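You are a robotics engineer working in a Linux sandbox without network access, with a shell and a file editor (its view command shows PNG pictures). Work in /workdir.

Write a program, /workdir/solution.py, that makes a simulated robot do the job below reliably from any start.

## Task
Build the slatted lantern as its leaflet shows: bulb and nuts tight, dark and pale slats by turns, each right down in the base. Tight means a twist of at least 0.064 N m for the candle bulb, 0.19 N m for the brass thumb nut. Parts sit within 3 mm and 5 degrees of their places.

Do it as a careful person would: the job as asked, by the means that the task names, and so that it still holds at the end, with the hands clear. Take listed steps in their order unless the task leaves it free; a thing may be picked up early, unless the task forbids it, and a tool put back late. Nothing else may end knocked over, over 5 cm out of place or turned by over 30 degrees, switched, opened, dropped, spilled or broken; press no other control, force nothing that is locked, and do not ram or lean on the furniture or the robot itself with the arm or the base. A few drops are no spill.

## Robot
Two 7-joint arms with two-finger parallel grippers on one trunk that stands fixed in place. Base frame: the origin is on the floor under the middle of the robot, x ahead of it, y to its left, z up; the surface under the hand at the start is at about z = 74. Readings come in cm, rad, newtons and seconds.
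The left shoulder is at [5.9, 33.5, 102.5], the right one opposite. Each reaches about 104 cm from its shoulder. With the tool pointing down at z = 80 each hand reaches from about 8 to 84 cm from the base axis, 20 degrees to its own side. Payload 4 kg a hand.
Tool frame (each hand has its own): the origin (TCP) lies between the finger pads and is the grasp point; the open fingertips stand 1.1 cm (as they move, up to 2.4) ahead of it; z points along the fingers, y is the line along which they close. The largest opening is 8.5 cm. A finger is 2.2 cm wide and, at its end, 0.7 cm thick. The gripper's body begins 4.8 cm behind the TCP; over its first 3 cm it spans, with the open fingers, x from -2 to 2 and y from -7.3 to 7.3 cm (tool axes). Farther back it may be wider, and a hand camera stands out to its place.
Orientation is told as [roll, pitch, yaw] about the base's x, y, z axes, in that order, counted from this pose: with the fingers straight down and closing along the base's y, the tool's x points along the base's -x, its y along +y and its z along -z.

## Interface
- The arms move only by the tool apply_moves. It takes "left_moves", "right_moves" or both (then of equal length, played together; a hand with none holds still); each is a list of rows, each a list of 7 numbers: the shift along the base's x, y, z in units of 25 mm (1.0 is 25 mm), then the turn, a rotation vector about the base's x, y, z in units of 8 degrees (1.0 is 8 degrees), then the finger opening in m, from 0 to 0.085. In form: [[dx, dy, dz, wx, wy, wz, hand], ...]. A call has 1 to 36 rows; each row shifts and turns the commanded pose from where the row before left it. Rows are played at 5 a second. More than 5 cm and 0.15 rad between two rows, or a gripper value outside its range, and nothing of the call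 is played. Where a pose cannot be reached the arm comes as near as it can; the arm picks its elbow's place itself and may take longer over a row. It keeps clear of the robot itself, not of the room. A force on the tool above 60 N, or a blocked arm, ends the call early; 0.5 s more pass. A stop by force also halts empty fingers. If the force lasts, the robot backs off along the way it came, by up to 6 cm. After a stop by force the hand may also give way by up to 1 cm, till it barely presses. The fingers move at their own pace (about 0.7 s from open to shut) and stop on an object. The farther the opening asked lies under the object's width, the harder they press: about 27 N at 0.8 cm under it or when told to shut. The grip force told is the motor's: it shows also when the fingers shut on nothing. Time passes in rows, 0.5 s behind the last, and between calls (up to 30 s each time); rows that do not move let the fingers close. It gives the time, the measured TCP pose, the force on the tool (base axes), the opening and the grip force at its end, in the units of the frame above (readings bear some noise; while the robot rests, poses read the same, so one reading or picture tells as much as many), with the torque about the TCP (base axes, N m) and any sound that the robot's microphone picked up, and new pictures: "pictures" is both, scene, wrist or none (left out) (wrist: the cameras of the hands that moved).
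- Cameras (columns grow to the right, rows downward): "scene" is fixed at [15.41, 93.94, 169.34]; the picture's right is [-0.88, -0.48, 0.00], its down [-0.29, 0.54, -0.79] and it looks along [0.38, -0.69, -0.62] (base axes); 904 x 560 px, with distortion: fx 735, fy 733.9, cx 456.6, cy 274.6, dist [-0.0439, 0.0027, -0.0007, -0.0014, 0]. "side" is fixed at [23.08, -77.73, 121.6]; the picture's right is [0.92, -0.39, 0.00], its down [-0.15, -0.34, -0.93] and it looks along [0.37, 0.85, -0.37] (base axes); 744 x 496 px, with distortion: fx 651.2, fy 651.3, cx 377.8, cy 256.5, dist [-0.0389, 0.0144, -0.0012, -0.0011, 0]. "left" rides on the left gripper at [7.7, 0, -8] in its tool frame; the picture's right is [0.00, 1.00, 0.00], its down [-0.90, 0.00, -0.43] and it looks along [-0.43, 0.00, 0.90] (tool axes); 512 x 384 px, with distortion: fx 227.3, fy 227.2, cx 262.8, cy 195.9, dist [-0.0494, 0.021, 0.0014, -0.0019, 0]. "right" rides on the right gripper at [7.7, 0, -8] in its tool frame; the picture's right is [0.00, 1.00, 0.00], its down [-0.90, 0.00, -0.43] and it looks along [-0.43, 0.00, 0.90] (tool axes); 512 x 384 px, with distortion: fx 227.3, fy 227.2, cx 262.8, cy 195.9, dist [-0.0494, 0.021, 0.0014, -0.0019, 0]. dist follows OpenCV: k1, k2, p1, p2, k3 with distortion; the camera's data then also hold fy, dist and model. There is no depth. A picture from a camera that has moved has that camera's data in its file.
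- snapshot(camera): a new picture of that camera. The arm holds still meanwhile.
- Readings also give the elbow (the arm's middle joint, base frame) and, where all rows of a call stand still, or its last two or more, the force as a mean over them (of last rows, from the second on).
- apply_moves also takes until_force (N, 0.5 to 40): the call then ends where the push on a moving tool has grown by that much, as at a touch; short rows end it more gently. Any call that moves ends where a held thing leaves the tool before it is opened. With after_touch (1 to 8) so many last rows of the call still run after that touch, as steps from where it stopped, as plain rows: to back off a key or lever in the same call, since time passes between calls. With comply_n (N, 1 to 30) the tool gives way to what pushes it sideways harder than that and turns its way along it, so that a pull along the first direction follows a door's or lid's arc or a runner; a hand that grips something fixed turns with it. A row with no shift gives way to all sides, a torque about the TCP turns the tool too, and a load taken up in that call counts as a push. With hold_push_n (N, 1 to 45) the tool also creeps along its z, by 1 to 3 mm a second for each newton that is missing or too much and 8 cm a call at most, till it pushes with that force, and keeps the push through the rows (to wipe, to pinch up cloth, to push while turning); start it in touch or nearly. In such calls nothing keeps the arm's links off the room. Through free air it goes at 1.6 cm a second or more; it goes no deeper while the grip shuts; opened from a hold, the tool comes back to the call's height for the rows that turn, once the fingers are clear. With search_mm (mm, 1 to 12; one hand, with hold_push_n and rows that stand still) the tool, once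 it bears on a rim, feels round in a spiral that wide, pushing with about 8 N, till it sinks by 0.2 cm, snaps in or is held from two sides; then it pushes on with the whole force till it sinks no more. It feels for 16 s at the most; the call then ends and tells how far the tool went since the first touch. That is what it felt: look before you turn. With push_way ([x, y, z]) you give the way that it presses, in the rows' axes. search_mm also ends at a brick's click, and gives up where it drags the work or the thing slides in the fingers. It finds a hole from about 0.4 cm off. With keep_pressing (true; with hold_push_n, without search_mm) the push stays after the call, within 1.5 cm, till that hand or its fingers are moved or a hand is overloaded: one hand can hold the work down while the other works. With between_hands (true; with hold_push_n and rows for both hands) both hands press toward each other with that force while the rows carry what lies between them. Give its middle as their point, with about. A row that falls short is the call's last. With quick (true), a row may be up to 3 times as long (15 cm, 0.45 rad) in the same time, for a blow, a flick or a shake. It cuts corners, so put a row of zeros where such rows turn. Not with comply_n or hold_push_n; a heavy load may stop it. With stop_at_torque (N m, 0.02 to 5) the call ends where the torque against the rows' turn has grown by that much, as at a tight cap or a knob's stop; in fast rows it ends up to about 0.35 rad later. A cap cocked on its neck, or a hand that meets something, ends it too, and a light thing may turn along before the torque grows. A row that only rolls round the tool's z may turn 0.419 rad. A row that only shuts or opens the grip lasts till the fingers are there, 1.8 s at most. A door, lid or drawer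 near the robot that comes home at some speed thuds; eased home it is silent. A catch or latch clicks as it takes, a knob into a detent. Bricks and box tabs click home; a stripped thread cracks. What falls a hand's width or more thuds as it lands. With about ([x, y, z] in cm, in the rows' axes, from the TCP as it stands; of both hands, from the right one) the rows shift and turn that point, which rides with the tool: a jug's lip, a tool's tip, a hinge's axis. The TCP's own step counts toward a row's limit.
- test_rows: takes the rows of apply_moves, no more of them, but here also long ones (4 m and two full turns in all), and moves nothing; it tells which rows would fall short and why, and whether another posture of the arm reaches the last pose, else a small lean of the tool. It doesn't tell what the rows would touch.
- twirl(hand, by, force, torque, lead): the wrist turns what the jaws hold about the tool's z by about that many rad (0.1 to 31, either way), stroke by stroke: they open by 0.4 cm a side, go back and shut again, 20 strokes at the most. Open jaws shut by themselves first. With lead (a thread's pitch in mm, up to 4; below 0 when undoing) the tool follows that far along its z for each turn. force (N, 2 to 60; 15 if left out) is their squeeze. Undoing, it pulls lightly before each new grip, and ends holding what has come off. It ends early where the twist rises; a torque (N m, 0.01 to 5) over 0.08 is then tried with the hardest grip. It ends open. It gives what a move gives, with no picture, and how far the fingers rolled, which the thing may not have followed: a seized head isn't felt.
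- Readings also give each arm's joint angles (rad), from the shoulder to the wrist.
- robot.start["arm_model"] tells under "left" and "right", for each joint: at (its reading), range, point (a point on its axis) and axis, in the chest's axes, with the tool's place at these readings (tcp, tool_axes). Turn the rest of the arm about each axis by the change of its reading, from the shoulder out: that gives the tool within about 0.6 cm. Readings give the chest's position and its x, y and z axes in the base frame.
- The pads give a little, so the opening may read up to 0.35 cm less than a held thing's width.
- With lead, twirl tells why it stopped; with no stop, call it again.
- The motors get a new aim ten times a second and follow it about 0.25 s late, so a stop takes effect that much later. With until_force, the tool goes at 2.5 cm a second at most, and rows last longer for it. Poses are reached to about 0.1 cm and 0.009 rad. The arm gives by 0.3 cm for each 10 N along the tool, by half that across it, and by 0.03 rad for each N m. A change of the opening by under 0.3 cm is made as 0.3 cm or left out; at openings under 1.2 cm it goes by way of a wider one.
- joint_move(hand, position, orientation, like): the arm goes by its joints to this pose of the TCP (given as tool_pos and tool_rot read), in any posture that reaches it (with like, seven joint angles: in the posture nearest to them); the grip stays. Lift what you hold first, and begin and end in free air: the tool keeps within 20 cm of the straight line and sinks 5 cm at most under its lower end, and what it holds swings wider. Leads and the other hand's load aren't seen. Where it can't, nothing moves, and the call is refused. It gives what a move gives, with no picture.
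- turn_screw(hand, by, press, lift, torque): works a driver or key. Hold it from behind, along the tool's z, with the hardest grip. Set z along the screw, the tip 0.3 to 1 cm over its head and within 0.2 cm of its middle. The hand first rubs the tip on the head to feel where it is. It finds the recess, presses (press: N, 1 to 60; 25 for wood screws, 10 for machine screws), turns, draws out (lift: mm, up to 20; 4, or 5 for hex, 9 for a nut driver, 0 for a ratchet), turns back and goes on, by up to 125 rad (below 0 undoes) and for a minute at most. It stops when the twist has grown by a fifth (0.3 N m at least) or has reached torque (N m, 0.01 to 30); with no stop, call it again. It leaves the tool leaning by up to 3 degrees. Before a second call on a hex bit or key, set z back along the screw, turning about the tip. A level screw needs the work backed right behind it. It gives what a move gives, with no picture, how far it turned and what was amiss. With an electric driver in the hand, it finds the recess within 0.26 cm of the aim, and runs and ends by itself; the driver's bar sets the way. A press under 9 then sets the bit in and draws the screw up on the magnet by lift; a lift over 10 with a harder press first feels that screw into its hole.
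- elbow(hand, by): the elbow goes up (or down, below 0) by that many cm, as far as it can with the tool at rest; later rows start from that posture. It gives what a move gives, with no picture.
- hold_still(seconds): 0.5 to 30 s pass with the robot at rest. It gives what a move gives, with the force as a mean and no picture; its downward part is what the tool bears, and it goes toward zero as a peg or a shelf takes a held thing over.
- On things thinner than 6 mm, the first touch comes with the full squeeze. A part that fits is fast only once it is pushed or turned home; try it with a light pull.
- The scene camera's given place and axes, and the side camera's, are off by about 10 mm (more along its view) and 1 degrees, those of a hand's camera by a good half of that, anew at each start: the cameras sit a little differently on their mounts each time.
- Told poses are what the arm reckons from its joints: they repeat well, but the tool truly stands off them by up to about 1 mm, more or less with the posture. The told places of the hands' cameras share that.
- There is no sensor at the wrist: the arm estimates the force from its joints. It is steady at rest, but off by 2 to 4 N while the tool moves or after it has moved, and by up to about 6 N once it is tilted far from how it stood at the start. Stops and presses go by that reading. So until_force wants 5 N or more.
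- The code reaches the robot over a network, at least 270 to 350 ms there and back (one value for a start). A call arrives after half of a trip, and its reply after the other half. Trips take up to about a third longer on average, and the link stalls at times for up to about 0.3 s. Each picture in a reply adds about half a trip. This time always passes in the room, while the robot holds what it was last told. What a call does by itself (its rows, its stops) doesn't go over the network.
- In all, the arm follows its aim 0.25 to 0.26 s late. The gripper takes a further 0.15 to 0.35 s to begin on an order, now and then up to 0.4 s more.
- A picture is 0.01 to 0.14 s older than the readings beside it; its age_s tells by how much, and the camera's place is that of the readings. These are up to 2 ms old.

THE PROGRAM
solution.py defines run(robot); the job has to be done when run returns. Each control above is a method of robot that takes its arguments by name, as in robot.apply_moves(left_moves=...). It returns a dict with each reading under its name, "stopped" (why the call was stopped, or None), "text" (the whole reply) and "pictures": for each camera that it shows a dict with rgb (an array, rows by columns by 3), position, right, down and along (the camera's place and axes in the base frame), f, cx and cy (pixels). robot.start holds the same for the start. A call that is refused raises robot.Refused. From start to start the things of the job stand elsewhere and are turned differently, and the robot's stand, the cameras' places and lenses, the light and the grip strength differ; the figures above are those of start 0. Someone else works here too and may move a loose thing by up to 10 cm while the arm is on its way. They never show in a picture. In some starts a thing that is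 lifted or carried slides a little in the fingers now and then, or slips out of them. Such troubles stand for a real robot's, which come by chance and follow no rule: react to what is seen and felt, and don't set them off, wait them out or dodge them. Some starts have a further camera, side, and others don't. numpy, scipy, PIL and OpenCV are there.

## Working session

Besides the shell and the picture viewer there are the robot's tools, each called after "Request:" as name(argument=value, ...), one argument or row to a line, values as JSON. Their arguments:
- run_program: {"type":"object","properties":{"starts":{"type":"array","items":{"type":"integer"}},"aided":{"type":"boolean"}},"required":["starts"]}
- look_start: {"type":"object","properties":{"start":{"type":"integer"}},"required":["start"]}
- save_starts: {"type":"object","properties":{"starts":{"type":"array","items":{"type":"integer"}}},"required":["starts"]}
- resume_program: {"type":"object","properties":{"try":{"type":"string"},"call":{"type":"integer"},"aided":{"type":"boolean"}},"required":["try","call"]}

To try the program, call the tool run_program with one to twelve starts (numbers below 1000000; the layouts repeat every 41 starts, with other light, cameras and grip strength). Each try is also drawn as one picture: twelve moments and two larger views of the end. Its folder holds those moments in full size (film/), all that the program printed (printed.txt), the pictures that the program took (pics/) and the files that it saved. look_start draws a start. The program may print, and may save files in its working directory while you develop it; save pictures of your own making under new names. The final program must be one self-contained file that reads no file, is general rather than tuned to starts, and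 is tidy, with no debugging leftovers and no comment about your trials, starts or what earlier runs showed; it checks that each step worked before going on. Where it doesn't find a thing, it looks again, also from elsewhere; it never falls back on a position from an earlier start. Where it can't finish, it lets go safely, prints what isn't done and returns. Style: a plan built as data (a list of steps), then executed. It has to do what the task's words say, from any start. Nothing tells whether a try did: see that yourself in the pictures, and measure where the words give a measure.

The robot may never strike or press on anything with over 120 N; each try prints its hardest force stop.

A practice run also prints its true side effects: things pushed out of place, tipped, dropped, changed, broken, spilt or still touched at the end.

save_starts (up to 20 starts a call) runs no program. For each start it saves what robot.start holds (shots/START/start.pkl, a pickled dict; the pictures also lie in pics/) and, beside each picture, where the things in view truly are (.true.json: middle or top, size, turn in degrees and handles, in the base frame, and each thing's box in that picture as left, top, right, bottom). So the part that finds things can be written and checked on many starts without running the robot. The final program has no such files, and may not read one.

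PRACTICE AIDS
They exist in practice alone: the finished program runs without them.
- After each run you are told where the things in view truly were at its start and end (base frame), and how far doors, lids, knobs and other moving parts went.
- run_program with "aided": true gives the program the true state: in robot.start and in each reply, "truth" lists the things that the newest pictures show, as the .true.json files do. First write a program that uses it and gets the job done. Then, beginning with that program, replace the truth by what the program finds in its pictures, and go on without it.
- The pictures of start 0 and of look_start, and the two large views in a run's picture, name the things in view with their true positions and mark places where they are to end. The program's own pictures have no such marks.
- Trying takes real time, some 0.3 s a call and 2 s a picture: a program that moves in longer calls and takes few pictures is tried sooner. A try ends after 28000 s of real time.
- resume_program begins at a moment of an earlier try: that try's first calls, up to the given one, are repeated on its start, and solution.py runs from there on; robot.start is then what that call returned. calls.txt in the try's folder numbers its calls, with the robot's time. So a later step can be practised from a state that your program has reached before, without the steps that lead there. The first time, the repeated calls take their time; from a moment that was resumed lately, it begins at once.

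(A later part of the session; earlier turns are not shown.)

```bash
cd /workdir/dev; cat src/e_view.py; cat dbg.py
```

```text
# ----------------------------------------------------------------------------------------------
# Pictures, and fitting the known shapes to their edges
# ----------------------------------------------------------------------------------------------

POOR_MERIT, FAIR_MERIT, GOOD_MERIT = 0.25, 0.36, 0.55
FIXED = (1e-3,) * 3 + (1e-5,) * 3
TONE_MIX = np.array([[0.33, 0.34, 0.33], [0.9, -0.9, 0], [0.45, 0.45, -0.9]], np.float32)
SHADE_MIX = np.array([[0.33, 0.34, 0.33], [1, 0, -1], [-0.5, 1, -0.5]], np.float32)


def remembered(method):
    """Keeps a method's results for as long as its object lives."""
    def recall(self, *key):
        if (method, key) not in self.known:
            self.known[method, key] = method(self, *key)
        return self.known[method, key]
    return recall


class View:
    """A picture, the pose of its camera, and the solids that stood in front of it."""

    def __init__(self, picture, lens_error=np.eye(4), screens=()):
        self.rgb, self.screens = np.ascontiguousarray(picture["rgb"]), list(screens)
        self.focal = np.array([picture["f"], picture.get("fy", picture["f"])], float)
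        self.centre = np.array([picture["cx"], picture["cy"]], float)
        self.distortion = np.array(picture.get("dist", np.zeros(5)), float)
        axes = np.column_stack([picture["right"], picture["down"], picture["along"]])
        self.told = pose(picture["position"], Rotation.from_matrix(axes).as_matrix())
        self.place = self.told @ lens_error
        self.size = np.array(self.rgb.shape[1::-1])
        self.tones = cv2.GaussianBlur(self.rgb.astype(np.float32) @ TONE_MIX.T, (0, 0), 0.6)
        across, down = (cv2.Sobel(self.tones, -1, *order) / 8 for order in ((1, 0), (0, 1)))
        energy = (across ** 2 + down ** 2).sum(2)
        self.grain = 1.0 + math.sqrt(np.percentile(energy, 40))
        lean = np.dstack([(across ** 2 - down ** 2).sum(2), 2 * (across * down).sum(2)])
        self.edges = cv2.GaussianBlur(lean / (energy + (2.5 * self.grain) ** 2)[..., None], (0, 0), 0.7)
        self.white, self.known = np.full(3, 150.0), {}

    @property
    def eye(self):
        return self.place[:3, 3]

    def project(self, points):
        local = (points - self.eye) @ self.place[:3, :3]
        depth = np.maximum(local[..., 2], 1e-3)
        x, y = np.clip(local[..., 0] / depth, -2, 2), np.clip(local[..., 1] / depth, -2, 2)
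        k1, k2, p1, p2, k3 = self.distortion
        r2 = x * x + y * y
        scale = 1 + r2 * (k1 + r2 * (k2 + r2 * k3)) * (r2 < 3) + 2 * (p1 * y + p2 * x)
        return np.stack([x * scale + p2 * r2, y * scale + p1 * r2], -1) * self.focal + self.centre

    def rays(self, pixels):
        flat = cv2.undistortPoints(((pixels - self.centre) / self.focal).reshape(-1, 1, 2), np.eye(3), self.distortion)
        return unit(np.column_stack([flat[:, 0], np.ones(len(flat))]) @ self.place[:3, :3].T)

    def sees(self, points, solids=(), screened=True):
        pixels = self.project(points)
        seen = ((pixels > 4) & (pixels < self.size - 5)).all(1)
        if not seen.any():
            return seen
        ways = unit(points - self.eye)
        middle = unit(ways[seen].mean(0))
        spread = math.acos(min((ways[seen] @ middle).min(), 1))
        for solid in [*self.screens, *solids] if screened else solids:
            to_solid = solid.place[:3, 3] - self.eye
            far, size = length(to_solid), length(solid.half)
            if far < size or math.acos(np.clip(to_solid @ middle / far, -1, 1)) < spread + math.asin(size / far):
                seen &= ~solid.blocks(self.eye, points)
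        return seen

    @cached_property
    def clear(self):
        """1 where the picture is not taken up by the robot itself, else 0."""
        columns, rows = np.meshgrid(*(np.arange(2, n, 4.0) - 0.5 for n in self.size))
        points = self.eye + 100 * self.rays(np.dstack([columns, rows]))
        hidden = np.any([solid.blocks(self.eye, points, -0.15) for solid in self.screens] + [points[:, 0] * 0], 0)
        return cv2.resize(1 - hidden.reshape(rows.shape).astype(np.float32), tuple(self.size))

    @cached_property
    def shades(self):
        """Each pixel's colour against the mat's."""
        return np.log((cv2.GaussianBlur(self.rgb.astype(np.float32), (0, 0), 0.8) + 8) / (self.white + 8)) @ SHADE_MIX.T

    @remembered
    def likeness(self, colour):
        """How well each pixel agrees with a colour, beside whether it counts."""
        low, high = np.transpose(colour)
        outside = np.maximum(np.maximum(low - self.shades, self.shades - high), 0) / (0.12, 0.035, 0.008)
        return np.dstack([np.exp(-(outside ** 2).sum(2)) * self.clear, self.clear]).astype(np.float32)


def sample(image, pixels):
    """An image's values at some pixels."""
    flat = pixels.reshape(-1, 2).astype(np.float32)
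    table = np.resize(flat, (len(flat) // 1000 + 1, 1000, 2))
    values = cv2.remap(image, table, None, cv2.INTER_LINEAR, borderMode=cv2.BORDER_CONSTANT)
    return values.reshape(-1, *image.shape[2:])[:len(flat)].reshape(*pixels.shape[:-1], *image.shape[2:])


class Trace:
    """The edges of a thing that a view ought to show, as points in the thing's frame."""

    def __init__(self, kind, place, view, solids, pixels_apart=3.0):
        self.view = view
        eye = carry(inverse(place), view.eye)
        spacing = pixels_apart * length(eye - kind.height / 2 * Z) / view.focal[0]
        pieces = []
        for piece in [*kind.solids, *kind.holes]:
            points, along, inward, contour = piece.outline(eye, spacing)
            hole = piece.half[2] == 0
            keep = contour if hole else np.ones(len(points), bool)
            for other in kind.solids:
                if other is not piece:
                    keep = keep & ~other.blocks(eye, points) & (hole | (other.distance(points) > 0.01))
            foreshortened = np.linalg.norm(np.cross(along, unit(points - eye)), axis=1)
            darker = contour & (kind.colour in (BLACK, DARK) or hole and kind is not COLLAR)
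            pieces.append(np.column_stack([points, along, inward, np.where(contour, 1, 0.3) * foreshortened, darker])[keep])
        pieces = np.vstack(pieces)
        self.whole = pieces[:, 9].sum()
        pieces = pieces[view.sees(carry(place, pieces[:, :3]), solids, kind is not FINGERS)]
        self.points, self.along, self.inward = pieces[:, :3], pieces[:, 3:6], pieces[:, 6:9]
        self.weight, self.darker = pieces[:, 9], pieces[:, 10] > 0

    def laid(self, place):
        """The edge points in the room and in the picture, and the edges' outward normals in the picture."""
        points = carry(place, self.points)
        pixels, ahead, inside = self.view.project(points + 0.01 * np.stack([0 * points, self.along, self.inward]) @ place[:3, :3].T)
        normals = unit(ahead - pixels)[:, ::-1] * (1, -1)
        return points, pixels, normals * np.where(((inside - pixels) * normals).sum(1) > 0, -1, 1)[:, None]

    def match(self, pixels, normals, reach):
        """How far the nearest fitting edge lies along each normal, and how sure that is."""
        steps = np.arange(-reach - 1, reach + 1.01, 0.5)
        beside = normals[:, None, None, ::-1] * (1, -1) * np.array([-1.2, 0, 1.2])[:, None]
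        tones = sample(self.view.tones, pixels[:, None, None] + steps[:, None, None] * normals[:, None, None] + beside).mean(2)
        slope = tones[:, 2:] - tones[:, :-2]
        strength = np.linalg.norm(slope, axis=2) * np.where(self.darker[:, None] & (slope[..., 0] < 0), 0.25, 1)
        before, here, after = strength[:, :-2], strength[:, 1:-1], strength[:, 2:]
        appeal = np.sqrt(here) * ((here >= before) & (here > after)) * np.exp(-0.7 * (steps[2:-2] / reach) ** 2)
        pick = np.arange(len(pixels)), appeal.argmax(1)
        before, here, after = before[pick], here[pick], after[pick]
        offset = steps[2:-2][pick[1]] + 0.25 * np.clip((after - before) / np.maximum(2 * here - before - after, 1e-6), -1, 1)
        return offset, (appeal[pick] > 0) * here ** 4 / (here ** 4 + (2 * self.view.grain) ** 4)


def traces(kind, place, views, solids, pixels_apart=3.0):
    middle = carry(place, [kind.height / 2 * Z])
    near = [view for view in views if (np.abs(view.project(middle) - view.size / 2) < view.size * 0.9).all()]
    return [t for t in (Trace(kind, place, view, solids, pixels_apart) for view in near) if len(t.points) >= 4]


def scan(kind, place, shifts, views, solids):
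    """How well the pictures' edges agree with a thing at each of some shifts from a pose."""
    total, weight = np.zeros(len(shifts)), 6.0
    for trace in traces(kind, place, views, solids, 5.0):
        some = slice(None, None, len(trace.points) // 50 + 1)
        points, _, normals = (values[some] for values in trace.laid(place))
        wanted = np.column_stack([normals[:, 0] ** 2 - normals[:, 1] ** 2, 2 * normals[:, 0] * normals[:, 1]])
        found = sample(trace.view.edges, trace.view.project(points + shifts[:, None]))
        total += np.maximum((found * wanted).sum(2), -0.2) @ trace.weight[some]
        weight += trace.weight[some].sum()
    return total / weight


@dataclass(eq=False)
class Body:
    """A thing to be fitted. The slack is how far it may shift and turn in the pivot's frame."""
    kind: Kind
    place: np.ndarray
    views: list
    solids: list                            # what may hide it
    slack: tuple = FIXED
    pivot: np.ndarray = None
    agreement: float = 0.0                  # the share of the expected edges that is there
    seen: float = 0.0                       # how many whole outlines the pictures ought to show

    def merit(self):
        share = colour_share(self.kind, self.place, self.views, self.solids)
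        return self.agreement * min(1, self.seen + 0.4) * min(1, 0.2 + 2 * share)

    def is_there(self):
        return self.agreement > 0.55 or self.merit() > POOR_MERIT


def fit(bodies, rigs=(), reaches=(3, 2, 1.5, 1.5)):
    """Moves things, and the cameras of each rig alike, till the things' edges lie on the pictures'.

    A rig is a pair of views and their slack. Each thing may look a little larger or smaller than its model."""
    found = [(n, trace) for n, body in enumerate(bodies) for trace in traces(body.kind, body.place, body.views, body.solids)]
    pivots = [pose(carry(b.place, b.kind.height / 2 * Z)) if b.pivot is None else b.pivot for b in bodies]
    slacks = [(*b.slack, 0.06 / np.ptp(b.kind.skin(), axis=0).max()) for b in bodies] + [(*slack, 1) for _, slack in rigs]
    prior = np.diag(1 / np.square(np.ravel(slacks)))
    change, moves = np.zeros(len(prior)), [np.eye(4)] * (len(bodies) + len(rigs))
    first = {thing: thing.place for thing in [*bodies, *(view for views, _ in rigs for view in views)]}

    def levers(frame, points, pull):
        pull = pull @ frame[:3, :3]
        return np.hstack([pull, np.cross(carry(inverse(frame), points), pull)])

    for reach in reaches if found else ():
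        slopes, offsets, weights, owners = [], [], [], []
        for n, trace in found:
            points, pixels, normals = trace.laid(bodies[n].place)
            offset, sure = trace.match(pixels, normals, reach)
            pull = ((trace.view.project(points + 0.01 * np.eye(3)[:, None]) - pixels) * normals).sum(2).T / 0.01
            slope = np.zeros((len(points), len(moves), 7))
            slope[:, n, :6] = levers(shifted(pivots[n], pivots[n][:3, :3] @ moves[n][:3, 3]), points, pull)
            slope[:, n, 6] = ((points - carry(bodies[n].place, bodies[n].kind.height / 2 * Z)) * pull).sum(1)
            for m, (views, _) in enumerate(rigs, len(bodies)):
                slope[:, m, :6] = -levers(trace.view.place, points, pull) * (trace.view in views)
            for column, values in zip((slopes, offsets, weights, owners),
                                      (slope.reshape(len(points), -1), offset, sure * trace.weight, np.full(len(points), n))):
                column.append(values)
        slopes, offsets, weights, owners = (np.concatenate(column) for column in (slopes, offsets, weights, owners))
        step = np.zeros(len(change))
        for scale in np.array([1, 0.6, 0.4, 0.35]) * reach:
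            trust = weights / (1 + ((offsets - slopes @ step) / scale) ** 2) ** 2
            step = np.linalg.solve(slopes.T @ (slopes * trust[:, None]) + prior, slopes.T @ (trust * offsets) - prior @ change)
        change = change + step
        change[6::7] = 0
        moves = [pose(c[:3], turn(c[3:6])) for c in change.reshape(-1, 7)]
        hits = weights * np.exp(-((offsets - slopes @ step) / 0.9) ** 2)
        for n, body in enumerate(bodies):
            body.place = pivots[n] @ moves[n] @ inverse(pivots[n]) @ first[body]
            body.agreement = hits[owners == n].sum() / (sum(t.weight.sum() for m, t in found if m == n) + 3)
            body.seen = sum(t.weight.sum() / t.whole for m, t in found if m == n)
        for (views, _), move in zip(rigs, moves[len(bodies):]):
            for view in views:
                view.place = first[view] @ move


def refit(body, shifts, swings=((0, 0, 0),)):
    """Fits a thing that has most likely stayed, but may have moved by one of some shifts and swings in its pivot's frame."""
    pivot, rough = pose(carry(body.place, body.kind.height / 2 * Z)) if body.pivot is None else body.pivot, []
    shifts = shifts @ pivot[:3, :3].T
    for swing in swings:
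        place = turned(body.place, pivot[:3, :3] @ swing, pivot[:3, 3])
        scores = scan(body.kind, place, shifts, body.views, body.solids) - np.linalg.norm(shifts * (0.06, 0.06, 0.015), axis=1)
        rough.append((scores.max(), shifted(place, shifts[scores.argmax()])))
    rival = replace(body, place=max(rough, key=lambda item: item[0])[1])
    for each in body, rival:
        fit([each], reaches=(5, 3, 2, 1.5))
    return rival if rival.merit() > 1.05 * body.merit() + 0.02 else body


def grid(x, y, z, step):
    """Shifts up to a bound along each axis."""
    return np.array(list(product(*(np.arange(-bound, bound + step / 2, step) for bound in (x, y, z)))))


def colour_share(kind, place, views, solids):
    """The share of a thing's visible body that has its colour."""
    points = carry(place, kind.tinted())
    votes = sum(view.sees(points + 0.6 * unit(view.eye - points), solids) @ sample(view.likeness(kind.colour), view.project(points))
                for view in views)
    return votes[0] / (votes[1] + 0.5)


def calibrate(views):
    """The error of a hand camera's mount that makes the features of its pictures meet in the room."""
    sift, features, pairs = cv2.SIFT_create(1500, contrastThreshold=0.02), [], []
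    for view in views:
        grey = cv2.resize(cv2.cvtColor(view.rgb, cv2.COLOR_RGB2GRAY), None, fx=1.5, fy=1.5, interpolation=cv2.INTER_CUBIC)
        keys, looks = sift.detectAndCompute(grey, None)
        pixels = (np.array([key.pt for key in keys]).reshape(-1, 2) + 0.25) / 1.5 - 0.5
        features.append((view.rays(pixels) @ view.place[:3, :3], looks))

    def misses(error, pairs):
        mount, result = pose(error[:3], turn(error[3:])), []
        for a, b, ways_a, ways_b in pairs:
            a, b = a.told @ mount, b.told @ mount
            plane = unit(np.cross(b[:3, 3] - a[:3, 3], ways_a @ a[:3, :3].T))
            result.append((plane * (ways_b @ b[:3, :3].T)).sum(1) * views[0].focal[0])
        return np.concatenate(result)

    for (a, (ways_a, looks_a)), (b, (ways_b, looks_b)) in combinations(zip(views, features), 2):
        matches = np.array([(m.queryIdx, m.trainIdx) for m, second in cv2.BFMatcher().knnMatch(looks_a, looks_b, k=2)
                            if m.distance < 0.75 * second.distance]).reshape(-1, 2)
        if len(matches) >= 8 and length(a.eye - b.eye) > 3:
            ways_a, ways_b = ways_a[matches[:, 0]], ways_b[matches[:, 1]]
            good = (np.linalg.norm(ways_a - ways_b, axis=1) > 0.02) & (np.abs(misses(np.zeros(6), [(a, b, ways_a, ways_b)])) < 12)
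            pairs.append((a, b, ways_a[good], ways_b[good]))
    if sum(len(pair[2]) for pair in pairs) < 60:
        raise Trouble("the pictures have too little in common to calibrate a hand camera")
    error, usual = np.zeros(6), np.array([0.6, 0.6, 0.6, 0.012, 0.012, 0.012])
    for scale in (2, 0.6, 0.3):
        error = least_squares(lambda e: np.append(misses(e, pairs), 0.15 * e / usual), error, loss="cauchy", f_scale=scale, x_scale=usual).x
    return pose(error[:3], turn(error[3:]))


# ---- development harness ----
import sys, time, pickle, traceback, io
np.set_printoptions(precision=2, suppress=True, linewidth=220)
RESUME = globals().get('RESUME')          # (folder, step number)
STOP_AT = globals().get('STOP_AT', 99)
def desc(T):
    s, y = swing_and_yaw(T[:3, :3]); return f'{T[:3,3].round(2)} yaw {y/DEG:.0f} lean {length(s)/DEG:.0f}'
def pdesc(T):
    return f'{T[:3,3].round(2)} ax {(np.arcsin(np.clip(T[:2,2],-1,1))/DEG).round(1)} tilt {tilt(T)/DEG:.1f} hd {heading(T)/DEG:.1f}'
def extra(rep):
    return ' | '.join(l for l in rep['text'].split('\n') if l and not l.startswith(('left_', 'right_', 'time', 'chest', 'left joints', 'right joints', 'picture')))
class Proxy:
    def __init__(s, robot, n=0):
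        s.r = robot; s.n = n; s.start = robot.start; s.Refused = robot.Refused; s.t = robot.start.get('time', 0); s.f = open('moves.txt', 'w', buffering=1); s.pics = 0; s.truth = None; s.truths = []
    def __getattr__(s, name):
        fn = getattr(s.r, name)
        def call(**kw):
            s.n += 1; rep = fn(**kw); s.t = rep.get('time', s.t)
            if rep.get('truth'): s.truth = rep['truth']
            if name == 'snapshot': s.truths = (s.truths + [rep.get('truth')])[-14:]
            if name == 'snapshot':
                s.pics += 1; print(s.n, 'snap', kw['camera'], s.pics, file=s.f); return rep
            sides = [x for x in ('left', 'right') if kw.get(x + '_moves') or kw.get('hand') == x] or ['left', 'right']
            for x in sides:
                T = pose(rep[x + '_tool_pos'], Rotation.from_euler('xyz', rep[x + '_tool_rot']).as_matrix() @ DOWN)
                print(s.n, f't={s.t}', name, x[0], len(kw.get(x + '_moves') or ()), {k: v for k, v in kw.items() if 'moves' not in k} or '', desc(T), 'f', rep[x + '_contact_force'], 'tq', rep[x + '_torque'],
                      'op', rep[x + '_opening'], 'sq', rep[x + '_finger_force'], 'q', np.array(rep[x + '_joint angles']), extra(rep)[:260], file=s.f)
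            if name == 'twirl': print('    twirl', s.n, extra(rep), [k for k in rep if not k.startswith(('left', 'right'))])
            if 'sound' in rep['text'] or 'thud' in rep['text'] or 'crack' in rep['text']: print('    SOUND', s.n, extra(rep)[:200])
            return rep
        return call
KINDS_ = {k.name: k for k in [*KIT, BASE, RACK, HOLDER, FINGERS]}
class Pk(pickle.Pickler):
    def persistent_id(s, o):
        return ('kind', o.name) if isinstance(o, Kind) else ('robot', 0) if isinstance(o, Proxy) else None
    def reducer_override(s, o):
        if type(o) in (Cell, Arm, Bench, Part, Hold, Solid):
            return dict, ([('__cls', type(o).__name__)],), None, None, iter([(k, v) for k, v in o.__dict__.items() if k != 'reply'])
        return NotImplemented
def load_cell(f, robot):
    class U(pickle.Unpickler):
        def persistent_load(s, p): return KINDS_[p[1]] if p[0] == 'kind' else robot
    seen = {}
    def mk(o):
        if isinstance(o, dict) and '__cls' in o:
            if id(o) not in seen:
                c = globals()[o['__cls']]; x = seen[id(o)] = c.__new__(c)
                x.__dict__.update({k: mk(v) for k, v in o.items() if k != '__cls'})
            return seen[id(o)]
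        return type(o)(mk(v) for v in o) if type(o) in (list, tuple) else o
    raw = U(open(f, 'rb')).load()
    out = mk(raw); b = (out['cell'] if isinstance(out, dict) else out).bench
    if b is not None and 'stands' not in b.__dict__: b.stands, b.surroundings = b.surroundings[2:], b.surroundings[:2]
    return out
def wrapf(name, post=None, pre=None, owner=None):
    old = getattr(owner, name) if owner else globals()[name]
    def new(*a, **k):
        st = pre(*a, **k) if pre else None
        t0 = time.process_time(); r = old(*a, **k)
        if post: post(r, st, time.process_time() - t0, *a, **k)
        return r
    setattr(owner, name, new) if owner else globals().__setitem__(name, new)
SIGHTS = [0]
def pre_sight(cell, part, arms, *a, **k):
    SIGHTS[0] += 1
    Pk(open(f'sight_{cell.robot.n:03d}.pkl', 'wb')).dump(dict(cell=cell, part=part, arms=[x.side for x in arms], args=a, kw=k, pic=cell.robot.pics))
    return part.place.copy()
def post_sight(body, was, dt, cell, part, arms, *a, **k):
    d = part.place[:3, 3] - was[:3, 3]
    print(f'    sight {cell.robot.n} {"".join(x.side[0] for x in arms)} {part.kind.name}: {pdesc(part.place)} moved {d} {gap_between(was, part.place)[1]/DEG:.1f}deg merit {body.merit():.2f} agr {body.agreement:.2f} seen {body.seen:.2f} cpu {dt:.1f}',
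          *[f'| {g.kind.name} off {(g.place[:3,3]-g.seat[:3,3])} {wrap(heading(g.place)-heading(g.seat))/DEG:.1f}' for g in cell.bench.fitted(FRAME, COLLAR) if g is not part and len(arms) > 1 and (g.kind is FRAME) == (part.kind in (NUT, *SLATS))])
wrapf('sight', post_sight, pre_sight, Cell)
def post_survey(r, st, dt, cell, *a):
    print(f'    survey cpu {dt:.0f} lantern {pdesc(cell.bench.lantern)}')
    for p in cell.bench.parts + cell.bench.fixtures[1:]:
        if (p.seat is None or p.kind is HOLDER) and (p.kind not in (SLEEVE, *SLATS) or cell.surveys > 1): print(f'      {p.kind.name} {pdesc(p.place)} {p.merit:.2f}')
def pre_stock(bench, views, hints=()):
    P = CELL[0].robot; Pk(open(f'stock_{P.n:04d}.pkl', 'wb')).dump(dict(cell=CELL[0], hints=list(hints), pic=P.pics, places=[v.place for v in views], screens=[v.screens for v in views], truths=P.truths, dropped=DROPPED[:]))
CELL = [None]; DROPPED = []
wrapf('survey', post_survey, lambda cell, *a: CELL.__setitem__(0, cell), Cell)
wrapf('take_stock', None, pre_stock)
wrapf('pick', None, lambda cell, tr: print('    pick', cell.robot.n, tr.arm.side, desc(tr.pick), 'held', desc(inverse(tr.held.offset)), 'open', tr.opening, 'cost %.2f' % tr.cost))
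wrapf('lower', lambda r, st, dt, arm, goal, force: print(f'    lower {arm.robot.n} short {arm.load()[2,3]-goal[2,3]:.2f} miss {(arm.load()[:2,3]-goal[:2,3])} f {arm.force} op {arm.opening} {"TOUCH" if arm.reply["stopped"] else ""}'))
wrapf('steer', lambda r, n, dt, arm, goal: print(f'    steer {arm.robot.n} x{arm.robot.n-n} miss {arm.load()[:3,3]-goal[:3,3]} ax {(arm.load()[:2,2]-goal[:2,2])/DEG} tool {desc(arm.tool)}'), lambda arm, goal: arm.robot.n)
wrapf('is_tight', lambda r, n, dt, arm, *a: print(f'    is_tight {n}-{arm.robot.n} ->', r), lambda arm, *a: arm.robot.n)
wrapf('best_handover', lambda r, st, dt, g, t, b, c: print('    meet', g.robot.n, g.side, len(c), r and f'{desc(r[0])} | take {desc(r[1])} | grip {desc(inverse(r[2].offset))} {r[2].width}', f'cpu {dt:.1f}'))
wrapf('best_shove', lambda r, st, dt, *a: print('    shove', r and (r[0].side, r[1], desc(r[2][0]), (r[2][-1] - r[2][0])[:3, 3]), f'cpu {dt:.1f}'))
wrapf('best_stroke', lambda r, st, dt, *a: print('    stroke', r[0] and r[0].side, len(r[1]) - 1, r[1] and desc(r[1][0]), f'cpu {dt:.1f}'))
wrapf('watch', lambda r, st, dt, cell, worker, *a: print('    watch', cell.robot.n, desc(cell.other(worker).tool), f'cpu {dt:.1f}'), None, Cell)
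wrapf('recover', None, lambda cell, seat: print('  RECOVER', cell.robot.n))
_carry_out = carry_out
def carry_out(cell, step):
    n = cell.number = getattr(cell, 'number', -1) + 1
    if n >= STOP_AT: raise SystemExit
    Pk(open(f'state_{n:02d}.pkl', 'wb')).dump(cell)
    print(f'STEP {n} call {cell.robot.n} t={cell.robot.t} real {time.time()-T0:.0f}: {step.title}')
    return _carry_out(cell, step)
_run, _Cell, _make_plan = run, Cell, make_plan
def run(robot):
    global T0, Cell, make_plan
    T0 = time.time(); out = sys.stdout; sys.stdout = open('log.txt', 'w', buffering=1); p = Proxy(robot)
    if RESUME:
        cell = load_cell(f'/workdir/runs/{RESUME[0]}/state_{RESUME[1]:02d}.pkl', p); cell.number = RESUME[1] - 1; p.n = RESUME[2]
        for a in cell.arms: a.reply = robot.start
        Cell = lambda r: cell; make_plan = lambda: _make_plan()[RESUME[1]:]
    try: _run(p)
    except SystemExit: print('stopped early')
    except Exception: traceback.print_exc(file=sys.stdout)
    print(f'END call {p.n} t={p.t} real {time.time()-T0:.0f} pics {p.pics}')
    sys.stdout.close(); sys.stdout = out
    L = open('log.txt').read().split('\n')
    print('\n'.join(l[:160] for l in L if l and not l.startswith((' ', 'STEP')))[-1200:])
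```

```bash
cd /workdir/dev; cat lg; cat mv.sh; cat t58.py; ./lg 021_start125 22 23 | cut -c1-230 | head -120
```

```text
#!/bin/bash
# lg RUN FROMSTEP [TOSTEP]: compact log
sed -n "/^STEP $2 /,/^STEP ${3:-99} /p" /workdir/runs/$1/log.txt | grep -v "^      " | sed -E 's/ cpu [0-9.]+//; s/\| brass collar.*//; s/ agr [0-9.]+//; s/ tilt [0-9.]+//; s/corner |thumb |brass |candle |opal |top //; s/\[ +/[/g; s/ +\]/]/g; s/  +/ /g; s/ held .* open/ open/' | cut -c1-190
#!/bin/bash
# mv.sh RUN FROM TO : compact moves
awk -v a=$2 -v b=$3 '$1>=a && $1<=b' /workdir/runs/$1/moves.txt | sed -E 's/apply_moves/am/; s/\[ +/[/g; s/ +\]/]/g; s/  +/ /g; s/ q \[[^]]*\]//; s/stop_at_torque/sat/; s/until_force/uf/; s/; the commanded.*//; s/ \((left|right) hand\)//; s/, / /g' | cut -c1-${W:-200}
# insertion statistics
import re,glob,collections,sys
S=collections.defaultdict(list)
for f in sorted(glob.glob('/workdir/runs/0[12]*/log.txt')):
    run=f.split('/')[-2]
    if int(run[:3])<int(sys.argv[1]): continue
    L=open(f).read().split('\nSTEP ')
    mv={}
    for l in open(f.replace('log.txt','moves.txt')):
        if 'search_mm' in l: mv[int(l.split()[0])]=l
    for blk in L[1:]:
        title=blk.split('\n')[0].split(': ')[1]; kind=title.split()[0] if 'slat' not in title else 'slat'
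        lines=blk.split('\n'); ev=[]
        for i,l in enumerate(lines):
            m=re.match(r'\s+lower (\d+) short (\S+) miss \[(.*?)\] f \[(.*?)\] op (\S+) ?(TOUCH)?',l)
            if m:
                n=int(m[1]); mm=[float(x) for x in m[3].split()]
                ev.append(('S' if n-1 in mv else '')+f'{float(m[2]):.2f}'+(f'({mm[0]:.2f},{mm[1]:.2f})' if kind in sys.argv else ''))
            elif 'RECOVER' in l and ev: ev.append('|')
        if ev: S[kind].append((run,title,ev))
for k,v in S.items():
    print(k,len(v),'first try',sum(len(e)==1 for _,_,e in v))
    for run,t,e in v:
        if len(e)>1: print('    ',run,t,' '.join(e)[:200])
STEP 22 call 859 t=2131.2 real 4450: pale slat into the far side
 pick 859 right [63.67 -15.95 93.56] yaw 3 lean 67 open 2.3 cost 2.88
 sight 862 r pale slat: [65.01 -16.87 75.7] ax [0.6 3.] hd 0.3 moved [0.07 0.06 0.01] 0.3deg merit 0.69 seen 0.42
 sight 869 r pale slat: [73.36 7.57 95.22] ax [-0.6 0.2] hd 89.7 moved [0.29 0.09 -0.1] 0.5deg merit 0.73 seen 0.73
 watch 870 [61.95 10.72 105.54] yaw -15 lean 20
 sight 873 lr pale slat: [72.97 7.42 92.22] ax [0.1 0.5] hd 88.0 moved [-0.07 -0.27 -0.03] 1.2deg merit 0.80 seen 1.41 | frame off [-0.03 0.08 -0.] -0.0
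 steer 876 x3 miss [0.05 -0.01 -0.07] ax [0.26 0.22] tool [72.7 6.76 110.31] yaw 91 lean 66
 sight 878 lr pale slat: [72.85 7.71 92.25] ax [0. 0.6] hd 89.4 moved [0.05 -0.07 0.01] 0.4deg merit 0.75 seen 1.40 | frame off [-0.03 0.07 -0.] -0.0
 steer 879 x1 miss [-0.01 0.01 0.09] ax [0.09 0.34] tool [72.57 6.84 110.46] yaw 92 lean 66
 lower 880 short 15.24 miss [0.04 0.14] f [0.9 -1.4 -0.4] op 0.53 TOUCH
 sight 882 lr pale slat: [72.86 7.7 91.51] ax [-0.3 0.9] hd 89.7 moved [0.04 -0.15 0.06] 0.5deg merit 0.79 seen 1.36 | frame off [-0.03 0.07 -0.] -0.0
 sight 885 lr pale slat: [72.92 7.7 92.58] ax [-0.4 0.9] hd 89.2 moved [0.02 0.01 0.19] 0.5deg merit 0.78 seen 1.39 | frame off [-0.05 0.07 -0.01] -0.1
 steer 886 x1 miss [0.02 -0.02 -0.08] ax [-0.13 -0.03] tool [72.45 6.69 110.03] yaw 93 lean 67
 lower 887 short 15.60 miss [-0.06 0.06] f [0.3 -1.7 1.5] op 0.48 TOUCH
 sight 889 lr pale slat: [72.72 7.61 91.84] ax [-0.4 0.9] hd 89.7 moved [0. -0.15 0.03] 0.6deg merit 0.78 seen 1.42 | frame off [-0.04 0.08 -0.01] -0.0
 sight 892 lr pale slat: [72.71 7.61 92.28] ax [-0.4 0.9] hd 89.6 moved [-0. -0.01 0.02] 0.2deg merit 0.79 seen 1.41 | frame off [-0.04 0.08 -0.01] -0.0
 steer 896 x4 miss [0.01 0.01 0.01] ax [0. -0.03] tool [72.5 6.83 110.05] yaw 93 lean 68
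 lower 897 short 15.65 miss [-0.03 0.21] f [0.2 -1.3 2.] op 0.48 TOUCH
 sight 899 lr pale slat: [72.75 7.72 91.92] ax [-0.1 0.8] hd 89.8 moved [0.01 -0.2 0.06] 0.6deg merit 0.74 seen 1.42 | frame off [-0.04 0.07 -0.01] -0.1
 sight 902 lr pale slat: [72.76 7.73 92.32] ax [-0.1 0.8] hd 89.6 moved [-0.02 0.03 0.01] 0.1deg merit 0.74 seen 1.40 | frame off [-0.03 0.07 -0.01] -0.0
 steer 903 x1 miss [0.03 -0.02 -0.02] ax [-0.13 -0.03] tool [72.49 6.56 109.94] yaw 93 lean 68
 lower 904 short 15.01 miss [0.1 0.09] f [0.7 -1.2 1.8] op 0.53 TOUCH
 sight 906 lr pale slat: [73.09 7.62 91.19] ax [-1.1 0.7] hd 89.4 moved [0.22 -0.18 -0.02] 1.0deg merit 0.73 seen 1.36 | frame off [-0.03 0.06 -0.] -0.0
 sight 909 lr pale slat: [72.72 7.5 92.44] ax [-0.1 0.7] hd 89.7 moved [-0.19 0.07 0.05] 0.7deg merit 0.77 seen 1.39 | frame off [-0.04 0.07 -0.01] -0.0
 steer 911 x2 miss [0.01 0.05 -0.08] ax [-0.19 0.01] tool [72.35 6.77 109.85] yaw 93 lean 69
 sight 913 lr pale slat: [72.61 7.84 92.21] ax [-0.2 0.1] hd 89.7 moved [-0.02 0.01 -0.01] 0.4deg merit 0.69 seen 1.40 | frame off [-0.03 0.07 -0.] -0.0
 steer 913 x0 miss [-0.01 0.06 -0.09] ax [-0.09 -0.13] tool [72.35 6.77 109.85] yaw 93 lean 69
 lower 914 short 15.73 miss [-0.11 0.13] f [0.6 -1.4 2.1] op 0.48 TOUCH
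 sight 916 lr pale slat: [72.67 7.63 91.94] ax [-0.5 0.9] hd 89.5 moved [0. -0.21 -0.] 0.9deg merit 0.75 seen 1.41 | frame off [-0.03 0.07 -0.] -0.1
 sight 919 lr pale slat: [72.47 7.7 92.21] ax [-0. 0.7] hd 89.4 moved [0.04 0.03 0.04] 0.1deg merit 0.71 seen 1.35 | frame off [-0.04 0.06 -0.01] -0.0
 steer 923 x4 miss [-0.02 -0.04 -0.01] ax [0.07 0.41] tool [72.59 6.78 109.89] yaw 94 lean 69
 sight 925 lr pale slat: [72.79 7.74 92.3] ax [-0.1 0.6] hd 90.1 moved [-0.05 0.01 0.] 0.3deg merit 0.73 seen 1.40 | frame off [-0.03 0.07 -0.] -0.0
 steer 927 x2 miss [0.05 0.06 -0.04] ax [0.07 0.23] tool [72.72 6.84 109.86] yaw 94 lean 69
 lower 928 short 15.09 miss [0.24 0.36] f [1.1 -1.1 2.5] op 0.48 TOUCH
 sight 930 lr pale slat: [73.05 7.71 91.28] ax [-0.6 1.1] hd 89.5 moved [0.03 -0.35 -0.02] 1.2deg merit 0.70 seen 1.35 | frame off [-0.03 0.06 -0.] -0.0
 sight 933 lr pale slat: [72.97 7.54 92.28] ax [-0.4 1.5] hd 90.5 moved [0.04 -0.12 0.03] 0.4deg merit 0.74 seen 1.38 | frame off [-0.04 0.07 -0.01] -0.0
 steer 936 x3 miss [-0.01 0.06 -0.05] ax [-0.21 0.04] tool [72.41 6.93 109.82] yaw 93 lean 70
 sight 938 lr pale slat: [72.65 7.98 92.27] ax [-0.2 0.2] hd 89.6 moved [-0.07 0.14 0.01] 0.3deg merit 0.71 seen 1.39 | frame off [-0.04 0.06 -0.01] -0.0
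 steer 939 x1 miss [0.01 0.03 0.01] ax [-0.06 -0.01] tool [72.5 6.75 109.87] yaw 93 lean 70
 lower 940 short 15.06 miss [0.14 0.21] f [1.4 -0.5 2.8] op 0.53 TOUCH
 sight 942 lr pale slat: [73.04 7.66 91.25] ax [-1.1 0.9] hd 89.7 moved [0.13 -0.25 -0.02] 1.2deg merit 0.67 seen 1.35 | frame off [-0.03 0.06 -0.] -0.0
pale slat into the far side: the pale slat does not go into its place
 RECOVER 942
 sight 947 r pale slat: [72.63 8.01 95.37] ax [0.5 -0.5] hd 89.9 moved [-0.15 0.26 0.01] 1.0deg merit 0.68 seen 0.67
 watch 948 [61.63 11.01 105.81] yaw -15 lean 20
 sight 951 lr pale slat: [72.74 7.72 92.26] ax [0.4 0.3] hd 90.3 moved [0.08 -0.2 -0.03] 0.8deg merit 0.72 seen 1.39 | frame off [-0.03 0.09 -0.] -0.0
 steer 952 x1 miss [-0.06 -0.01 -0.14] ax [0.1 -0.04] tool [72.44 6.66 109.74] yaw 93 lean 71
 lower 953 short 15.66 miss [-0.12 0.15] f [1.6 -2.2 2.3] op 0.48 TOUCH
 sight 955 lr pale slat: [72.64 7.73 91.91] ax [-0.1 0.5] hd 89.8 moved [-0.01 -0.11 0.04] 0.3deg merit 0.73 seen 1.41 | frame off [-0.03 0.1 -0.] -0.0
 sight 958 lr pale slat: [72.64 7.7 92.31] ax [-0.1 0.6] hd 90.0 moved [0.01 0. 0.02] 0.2deg merit 0.73 seen 1.40 | frame off [-0.04 0.1 -0.] -0.0
 steer 959 x1 miss [0.05 0. 0.04] ax [0.04 0.23] tool [72.55 6.79 109.86] yaw 93 lean 71
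 lower 960 short 15.04 miss [0.18 0.19] f [0.3 -1.5 1.4] op 0.53 TOUCH
 sight 962 lr pale slat: [73.05 7.68 91.24] ax [-1. 0.9] hd 89.9 moved [0.1 -0.21 -0.01] 0.9deg merit 0.69 seen 1.38 | frame off [-0.03 0.09 -0.] -0.1
 sight 965 lr pale slat: [72.79 7.63 92.37] ax [-0.3 1.2] hd 90.4 moved [-0.11 -0.01 0.01] 0.5deg merit 0.74 seen 1.39 | frame off [-0.03 0.1 -0.] -0.0
 steer 967 x2 miss [0.02 -0.02 -0.03] ax [0.09 0.05] tool [72.55 6.83 109.78] yaw 92 lean 72
 sight 969 lr pale slat: [72.71 7.97 92.26] ax [0.1 0.3] hd 89.5 moved [-0.05 0.05 -0.02] 0.3deg merit 0.73 seen 1.40 | frame off [-0.03 0.1 -0.] -0.0
 steer 971 x2 miss [0.04 -0.01 -0.04] ax [0.23 0.07] tool [72.64 6.82 109.79] yaw 93 lean 72
 lower 972 short 14.97 miss [0.08 0.34] f [1.4 -0.1 1.4] op 0.53 TOUCH
 sight 974 lr pale slat: [73.05 7.68 91.12] ax [-0.8 1.1] hd 90.2 moved [0.2 -0.37 -0.06] 1.2deg merit 0.70 seen 1.36 | frame off [-0.03 0.09 -0.] -0.1
 sight 977 lr pale slat: [72.84 7.56 92.38] ax [-0.1 1.3] hd 90.5 moved [-0.1 0.04 0.08] 0.5deg merit 0.71 seen 1.38 | frame off [-0.04 0.1 -0.01] -0.0
 steer 980 x3 miss [0. 0. 0.01] ax [-0.33 -0.05] tool [72.37 6.62 109.79] yaw 92 lean 73
 lower 981 short 15.70 miss [-0.11 0.09] f [1. -1.9 3.] op 0.48 TOUCH
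 sight 983 lr pale slat: [72.62 7.67 91.95] ax [-0.5 0.3] hd 89.9 moved [-0.05 -0.13 0.05] 0.5deg merit 0.73 seen 1.41 | frame off [-0.04 0.1 -0.] -0.0
 sight 986 lr pale slat: [72.57 7.56 92.27] ax [-0.3 0.7] hd 90.2 moved [0.02 0.06 0.01] 0.3deg merit 0.74 seen 1.39 | frame off [-0.03 0.1 -0.] -0.0
 steer 988 x2 miss [0.01 -0.02 0.12] ax [-0.23 0.32] tool [72.32 6.79 109.85] yaw 92 lean 73
 lower 989 short 15.75 miss [-0.19 0.12] f [0.1 -0.9 2.6] op 0.48 TOUCH
 sight 991 lr pale slat: [72.58 7.67 91.96] ax [-0.4 1.] hd 90.3 moved [-0. -0.15 0.] 0.5deg merit 0.75 seen 1.40 | frame off [-0.03 0.1 -0.] -0.0
 sight 994 lr pale slat: [72.61 7.71 92.28] ax [-0.4 1.2] hd 90.7 moved [-0.01 0.01 0.02] 0.3deg merit 0.74 seen 1.38 | frame off [-0.03 0.1 -0.] -0.0
 steer 995 x1 miss [-0.06 0.03 0.06] ax [-0.27 -0.13] tool [72.49 6.7 109.74] yaw 91 lean 74
 lower 997 short 0.88 miss [0.36 0.18] f [0.8 -1.1 2.] op 0.48 TOUCH
 sight 999 lr pale slat: [73.17 7.5 77.08] ax [-0.8 0.8] hd 89.6 moved [0.04 -0.38 -0.] 1.0deg merit 0.33 seen 0.36 | frame off [-0.03 0.08 0.01] -0.1
 sight 1003 lr pale slat: [72.75 7.61 76.2] ax [0.1 0.7] hd 90.0 moved [-0.03 -0.1 -0.01] 0.4deg merit 0.48 seen 0.46 | frame off [-0.01 0.1 -0.01] 0.0
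STEP 23 call 1003 t=2342.4 real 4994: pale slat into the left side
```

```bash
cd /workdir/dev; ls ../runs | tr '\n' ' '; echo; python t58.py 14 2>&1 | tail -60
```

```text
003_start4 004_start4 005_start4 006_start0 006_start19 006_start2 006_start22 006_start6 006_start9 007_start4 008_start4 009_start4 009_start6 010_start4 011_start4 012_start4 013_start42 013_start43 013_start48 013_start51 013_start52 013_start54 013_start62 013_start66 013_start74 013_start76 013_start80 013_start81 014_start10 014_start11 014_start4 014_start5 015_start10 015_start12 015_start13 015_start9 016_start12 016_start13 016_start15 016_start9 017_start0 017_start22 017_start76 017_start80 018_start16 018_start17 018_start18 018_start4 019_start20 019_start21 019_start23 019_start25 020_start121 020_start84 020_start88 020_start97 021_start125 021_start138 021_start83 021_start85 
     018_start16 sleeve onto the near right rod 14.08 S0.03
     018_start17 sleeve onto the near right rod 14.11 S-0.06
     018_start18 sleeve onto the far left rod 14.07 S0.17
     018_start18 sleeve onto the far right rod 13.99 S0.11
     018_start4 sleeve onto the far left rod 14.07 S0.01
     018_start4 sleeve onto the far right rod 14.11 S0.04
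     020_start121 sleeve onto the near left rod 13.99 S0.11
     020_start84 sleeve onto the near left rod 14.12 S0.13
     020_start84 sleeve onto the near right rod 14.09 S0.15
     020_start88 sleeve onto the far left rod 14.05 S0.19
     020_start97 sleeve onto the near left rod 14.10 S0.09
     020_start97 sleeve onto the near right rod 14.14 S0.12
     021_start125 sleeve onto the near left rod 14.82 14.83 S13.89 S-0.05
     021_start125 sleeve onto the near right rod 14.89 13.99 S0.05
     021_start138 sleeve onto the far left rod 14.13 S0.17
     021_start138 sleeve onto the far right rod 14.17 S0.11
     021_start138 sleeve onto the near right rod 14.19 S0.11
     021_start83 sleeve onto the near left rod 14.03 S0.22
     021_start85 sleeve onto the far right rod 14.24 S0.32
let 2 first try 2
frame 18 first try 10
     016_start12 frame onto the rods 0.77 S-0.04
     016_start13 frame onto the rods 2.01 1.03 S0.06
     016_start15 frame onto the rods 1.95 0.55 S-0.06
     020_start121 frame onto the rods 0.51 S-0.07
     020_start84 frame onto the rods 1.12 S0.01
     021_start125 frame onto the rods 1.85 1.41 S-0.01
     021_start83 frame onto the rods 1.23 S0.16
     021_start85 frame onto the rods 1.84 2.01 S1.02 S0.04
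nut 45 first try 29
     015_start13 nut onto the far left rod 0.11 0.23 S-0.14
     016_start12 nut onto the far left rod 0.27 0.35 S-0.07
     016_start12 nut onto the far right rod 0.39 0.13
     016_start12 nut onto the near right rod 0.35 0.12
     016_start15 nut onto the near right rod 0.02 | | |
     020_start121 nut onto the far right rod 0.42 0.39 S0.05
     020_start88 nut onto the near right rod 0.08 0.49 0.18
     021_start125 nut onto the far left rod 0.33 0.42 S0.03
     021_start125 nut onto the far right rod 0.23 0.23 S-0.11
     021_start125 nut onto the near left rod 0.32 0.10
     021_start125 nut onto the near right rod 0.02 | -0.02 0.35 0.34 S0.11 |
     021_start138 nut onto the far right rod 0.39 0.15
     021_start138 nut onto the near right rod -0.00 0.15 0.04 S0.05 0.12 | | 0.16 0.16 S0.09 0.10 0.14 | 0.17 0.06 0.11 0.04 | | 0.19 0.11 0.21 | 0.08 0.13 0.20 |
     021_start83 nut onto the near left rod 0.15 0.23
     021_start83 nut onto the near right rod 0.52 0.16
     021_start85 nut onto the far left rod 0.41 0.29 S-0.33 | 0.98 1.04 S0.49 0.45 S-0.25 0.48 S0.34 | | | | | |
slat 58 first try 45
     016_start12 dark slat into the right side 0.22 0.30 S0.35 | 0.32 0.32
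     016_start12 pale slat into the far side 0.41 0.45 S0.21
     016_start13 dark slat into the left side 1.49 -0.00
     016_start13 pale slat into the far side 0.31 0.35 S-0.06 |
     016_start13 pale slat into the right side 0.16 0.76 S0.50 0.55 S0.21 |
     016_start9 pale slat into the far side 0.32 0.32 S0.32 0.32 S0.30 | 0.30 0.30 S0.30 0.42 S0.21 0.30 S0.03 | |
     018_start18 pale slat into the right side 2.08 0.14
     020_start121 pale slat into the far side 14.69 14.70 14.53 14.75 14.70 14.67 14.62 14.58 12.67 | 15.31 15.27 15.31 15.27 1.90 S1.77 S1.70 S1.60 1.55 | 1.97 2.46 S1.67 1.42 S1.30 1.84 S0.63 |
     020_start121 pale slat into the right side 0.77 -0.11
     021_start125 dark slat into the right side 1.36 0.17
     021_start125 pale slat into the far side 15.24 15.60 15.65 15.01 15.73 15.09 15.06 | 15.66 15.04 14.97 15.70 15.75 0.88
     021_start125 pale slat into the near side 1.51 -0.08
     021_start83 pale slat into the right side 14.68 -0.26
```

```bash
cd /workdir/dev; awk '$1>=869 && $1<=912' ../runs/021_start125/moves.txt | grep -v snap | sed -E 's/apply_moves/am/; s/\[ +/[/g; s/ +\]/]/g; s/  +/ /g' | cut -c1-420
```

```text
870 t=2169.2 am l 4 [61.95 10.72 105.54] yaw -15 lean 20 f [-0.3, -0.1, -0.5] tq [0.02, -0.06, -0.1] op 8.51 sq 0.0 q [-0.07 0.61 -0.89 1.26 0.64 1.18 2.6] 
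871 t=2170.8 am r 3 [72.83 6.4 110.3] yaw 89 lean 66 f [0.1, -1.9, 2.7] tq [-0.19, -0.14, 0.11] op 0.48 sq 29.9 q [0.12 1.04 -0.16 0.57 -1.02 1.36 -1.63] 
874 t=2173.2 am r 1 [72.63 6.88 110.3] yaw 91 lean 66 f [0.1, -2.2, 1.3] tq [-0.11, -0.33, 0.01] op 0.48 sq 29.9 q [0.13 1.08 -0.16 0.49 -1.01 1.41 -1.66] 
875 t=2174.3 am r 1 [72.58 6.78 110.45] yaw 91 lean 66 f [1.0, -1.5, 1.0] tq [-0.05, 0.1, 0.38] op 0.48 sq 30.1 q [0.13 1.07 -0.16 0.5 -1.01 1.41 -1.65] 
876 t=2175.3 am r 1 [72.7 6.76 110.31] yaw 91 lean 66 f [0.4, -1.5, 1.0] tq [-0.09, -0.26, 0.21] op 0.48 sq 30.3 q [0.13 1.08 -0.16 0.49 -1.01 1.41 -1.65] 
879 t=2178.0 am r 1 [72.57 6.84 110.46] yaw 92 lean 66 f [0.7, -1.6, 0.8] tq [-0.06, -0.21, 0.41] op 0.48 sq 30.1 q [0.13 1.09 -0.16 0.47 -1.01 1.42 -1.66] 
880 t=2182.0 am r 24 {'until_force': 8} [72.56 6.86 109.51] yaw 92 lean 67 f [0.9, -1.4, -0.4] tq [0.09, -0.11, 0.17] op 0.53 sq 30.1 q [0.13 1.09 -0.17 0.51 -1.01 1.4 -1.63] stopped in row 15 (right hand): the force on the tool changed by as much as was asked; the commanded pose now lies on the row's line, as far along as the tool got
883 t=2184.5 am r 1 [72.58 6.83 110.39] yaw 92 lean 67 f [0.7, -1.4, 0.1] tq [0.08, -0.03, 0.02] op 0.48 sq 30.0 q [0.13 1.08 -0.17 0.48 -1.01 1.41 -1.65] 
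886 t=2187.1 am r 1 [72.45 6.69 110.03] yaw 93 lean 67 f [0.6, -0.5, 1.9] tq [-0.23, -0.24, 0.24] op 0.48 sq 30.0 q [0.13 1.1 -0.17 0.47 -1.01 1.43 -1.64] 
887 t=2191.1 am r 24 {'until_force': 11} [72.39 6.73 109.61] yaw 93 lean 67 f [0.3, -1.7, 1.5] tq [-0.15, -0.16, 0.18] op 0.48 sq 30.5 q [0.12 1.09 -0.18 0.5 -1.01 1.41 -1.62] stopped in row 15 (right hand): the force on the tool changed by as much as was asked; the commanded pose now lies on the row's line, as far along as the tool got
890 t=2193.7 am r 1 [72.39 6.73 110.02] yaw 93 lean 67 f [0.5, -1.8, -0.5] tq [0.19, -0.26, 0.22] op 0.48 sq 30.3 q [0.13 1.09 -0.18 0.49 -1.01 1.42 -1.63] 
893 t=2196.2 am r 1 [72.42 6.81 109.95] yaw 93 lean 68 f [-0.8, -0.8, 0.5] tq [-0.12, -0.19, -0.02] op 0.48 sq 30.3 q [0.13 1.11 -0.18 0.46 -1.02 1.44 -1.64] 
894 t=2197.4 am r 1 [72.55 6.8 110.16] yaw 93 lean 68 f [-0.9, -1.4, 0.1] tq [0.0, -0.23, 0.15] op 0.48 sq 30.7 q [0.13 1.11 -0.18 0.45 -1.02 1.44 -1.65] 
895 t=2198.6 am r 1 [72.41 6.84 110.07] yaw 93 lean 68 f [0.4, -1.9, 0.5] tq [-0.05, -0.34, 0.15] op 0.48 sq 29.8 q [0.13 1.11 -0.18 0.46 -1.02 1.44 -1.64] 
896 t=2199.7 am r 1 [72.5 6.83 110.05] yaw 93 lean 68 f [0.0, -1.5, 0.0] tq [-0.02, -0.28, 0.11] op 0.48 sq 30.1 q [0.13 1.11 -0.18 0.45 -1.01 1.44 -1.64] 
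897 t=2203.3 am r 24 {'until_force': 11} [72.52 6.83 109.59] yaw 93 lean 68 f [0.2, -1.3, 2.0] tq [-0.11, -0.33, -0.01] op 0.48 sq 30.0 q [0.12 1.11 -0.18 0.46 -1.01 1.43 -1.63] stopped in row 14 (right hand): the force on the tool changed by as much as was asked; the commanded pose now lies on the row's line, as far along as the tool got
900 t=2205.8 am r 1 [72.54 6.81 109.98] yaw 93 lean 68 f [0.1, -1.2, -0.7] tq [0.11, -0.21, 0.14] op 0.48 sq 30.6 q [0.13 1.11 -0.18 0.45 -1.01 1.44 -1.64] 
903 t=2208.3 am r 1 [72.49 6.56 109.94] yaw 93 lean 68 f [0.1, 0.0, -0.1] tq [-0.04, -0.05, 0.36] op 0.48 sq 29.8 q [0.12 1.11 -0.19 0.48 -1.02 1.43 -1.62] 
904 t=2212.3 am r 24 {'until_force': 11} [72.57 6.68 108.87] yaw 93 lean 68 f [0.7, -1.2, 1.8] tq [-0.1, -0.33, 0.05] op 0.53 sq 30.4 q [0.11 1.1 -0.2 0.52 -1.02 1.4 -1.59] stopped in row 16 (right hand): the force on the tool changed by as much as was asked; the commanded pose now lies on the row's line, as far along as the tool got
907 t=2215.6 am r 1 [72.5 6.57 110.07] yaw 93 lean 68 f [0.7, -1.4, -0.3] tq [-0.02, -0.19, 0.01] op 0.48 sq 30.5 q [0.12 1.1 -0.19 0.48 -1.01 1.43 -1.63] 
910 t=2218.2 am r 1 [72.45 6.73 109.96] yaw 93 lean 69 f [0.8, -1.6, 1.0] tq [0.0, -0.19, 0.36] op 0.48 sq 30.8 q [0.12 1.11 -0.2 0.47 -1.02 1.43 -1.62] 
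911 t=2220.1 am r 1 [72.35 6.77 109.85] yaw 93 lean 69 f [2.0, -2.2, 0.4] tq [-0.04, 0.16, 0.51] op 0.48 sq 30.0 q [0.12 1.11 -0.2 0.48 -1.02 1.43 -1.61] 
```

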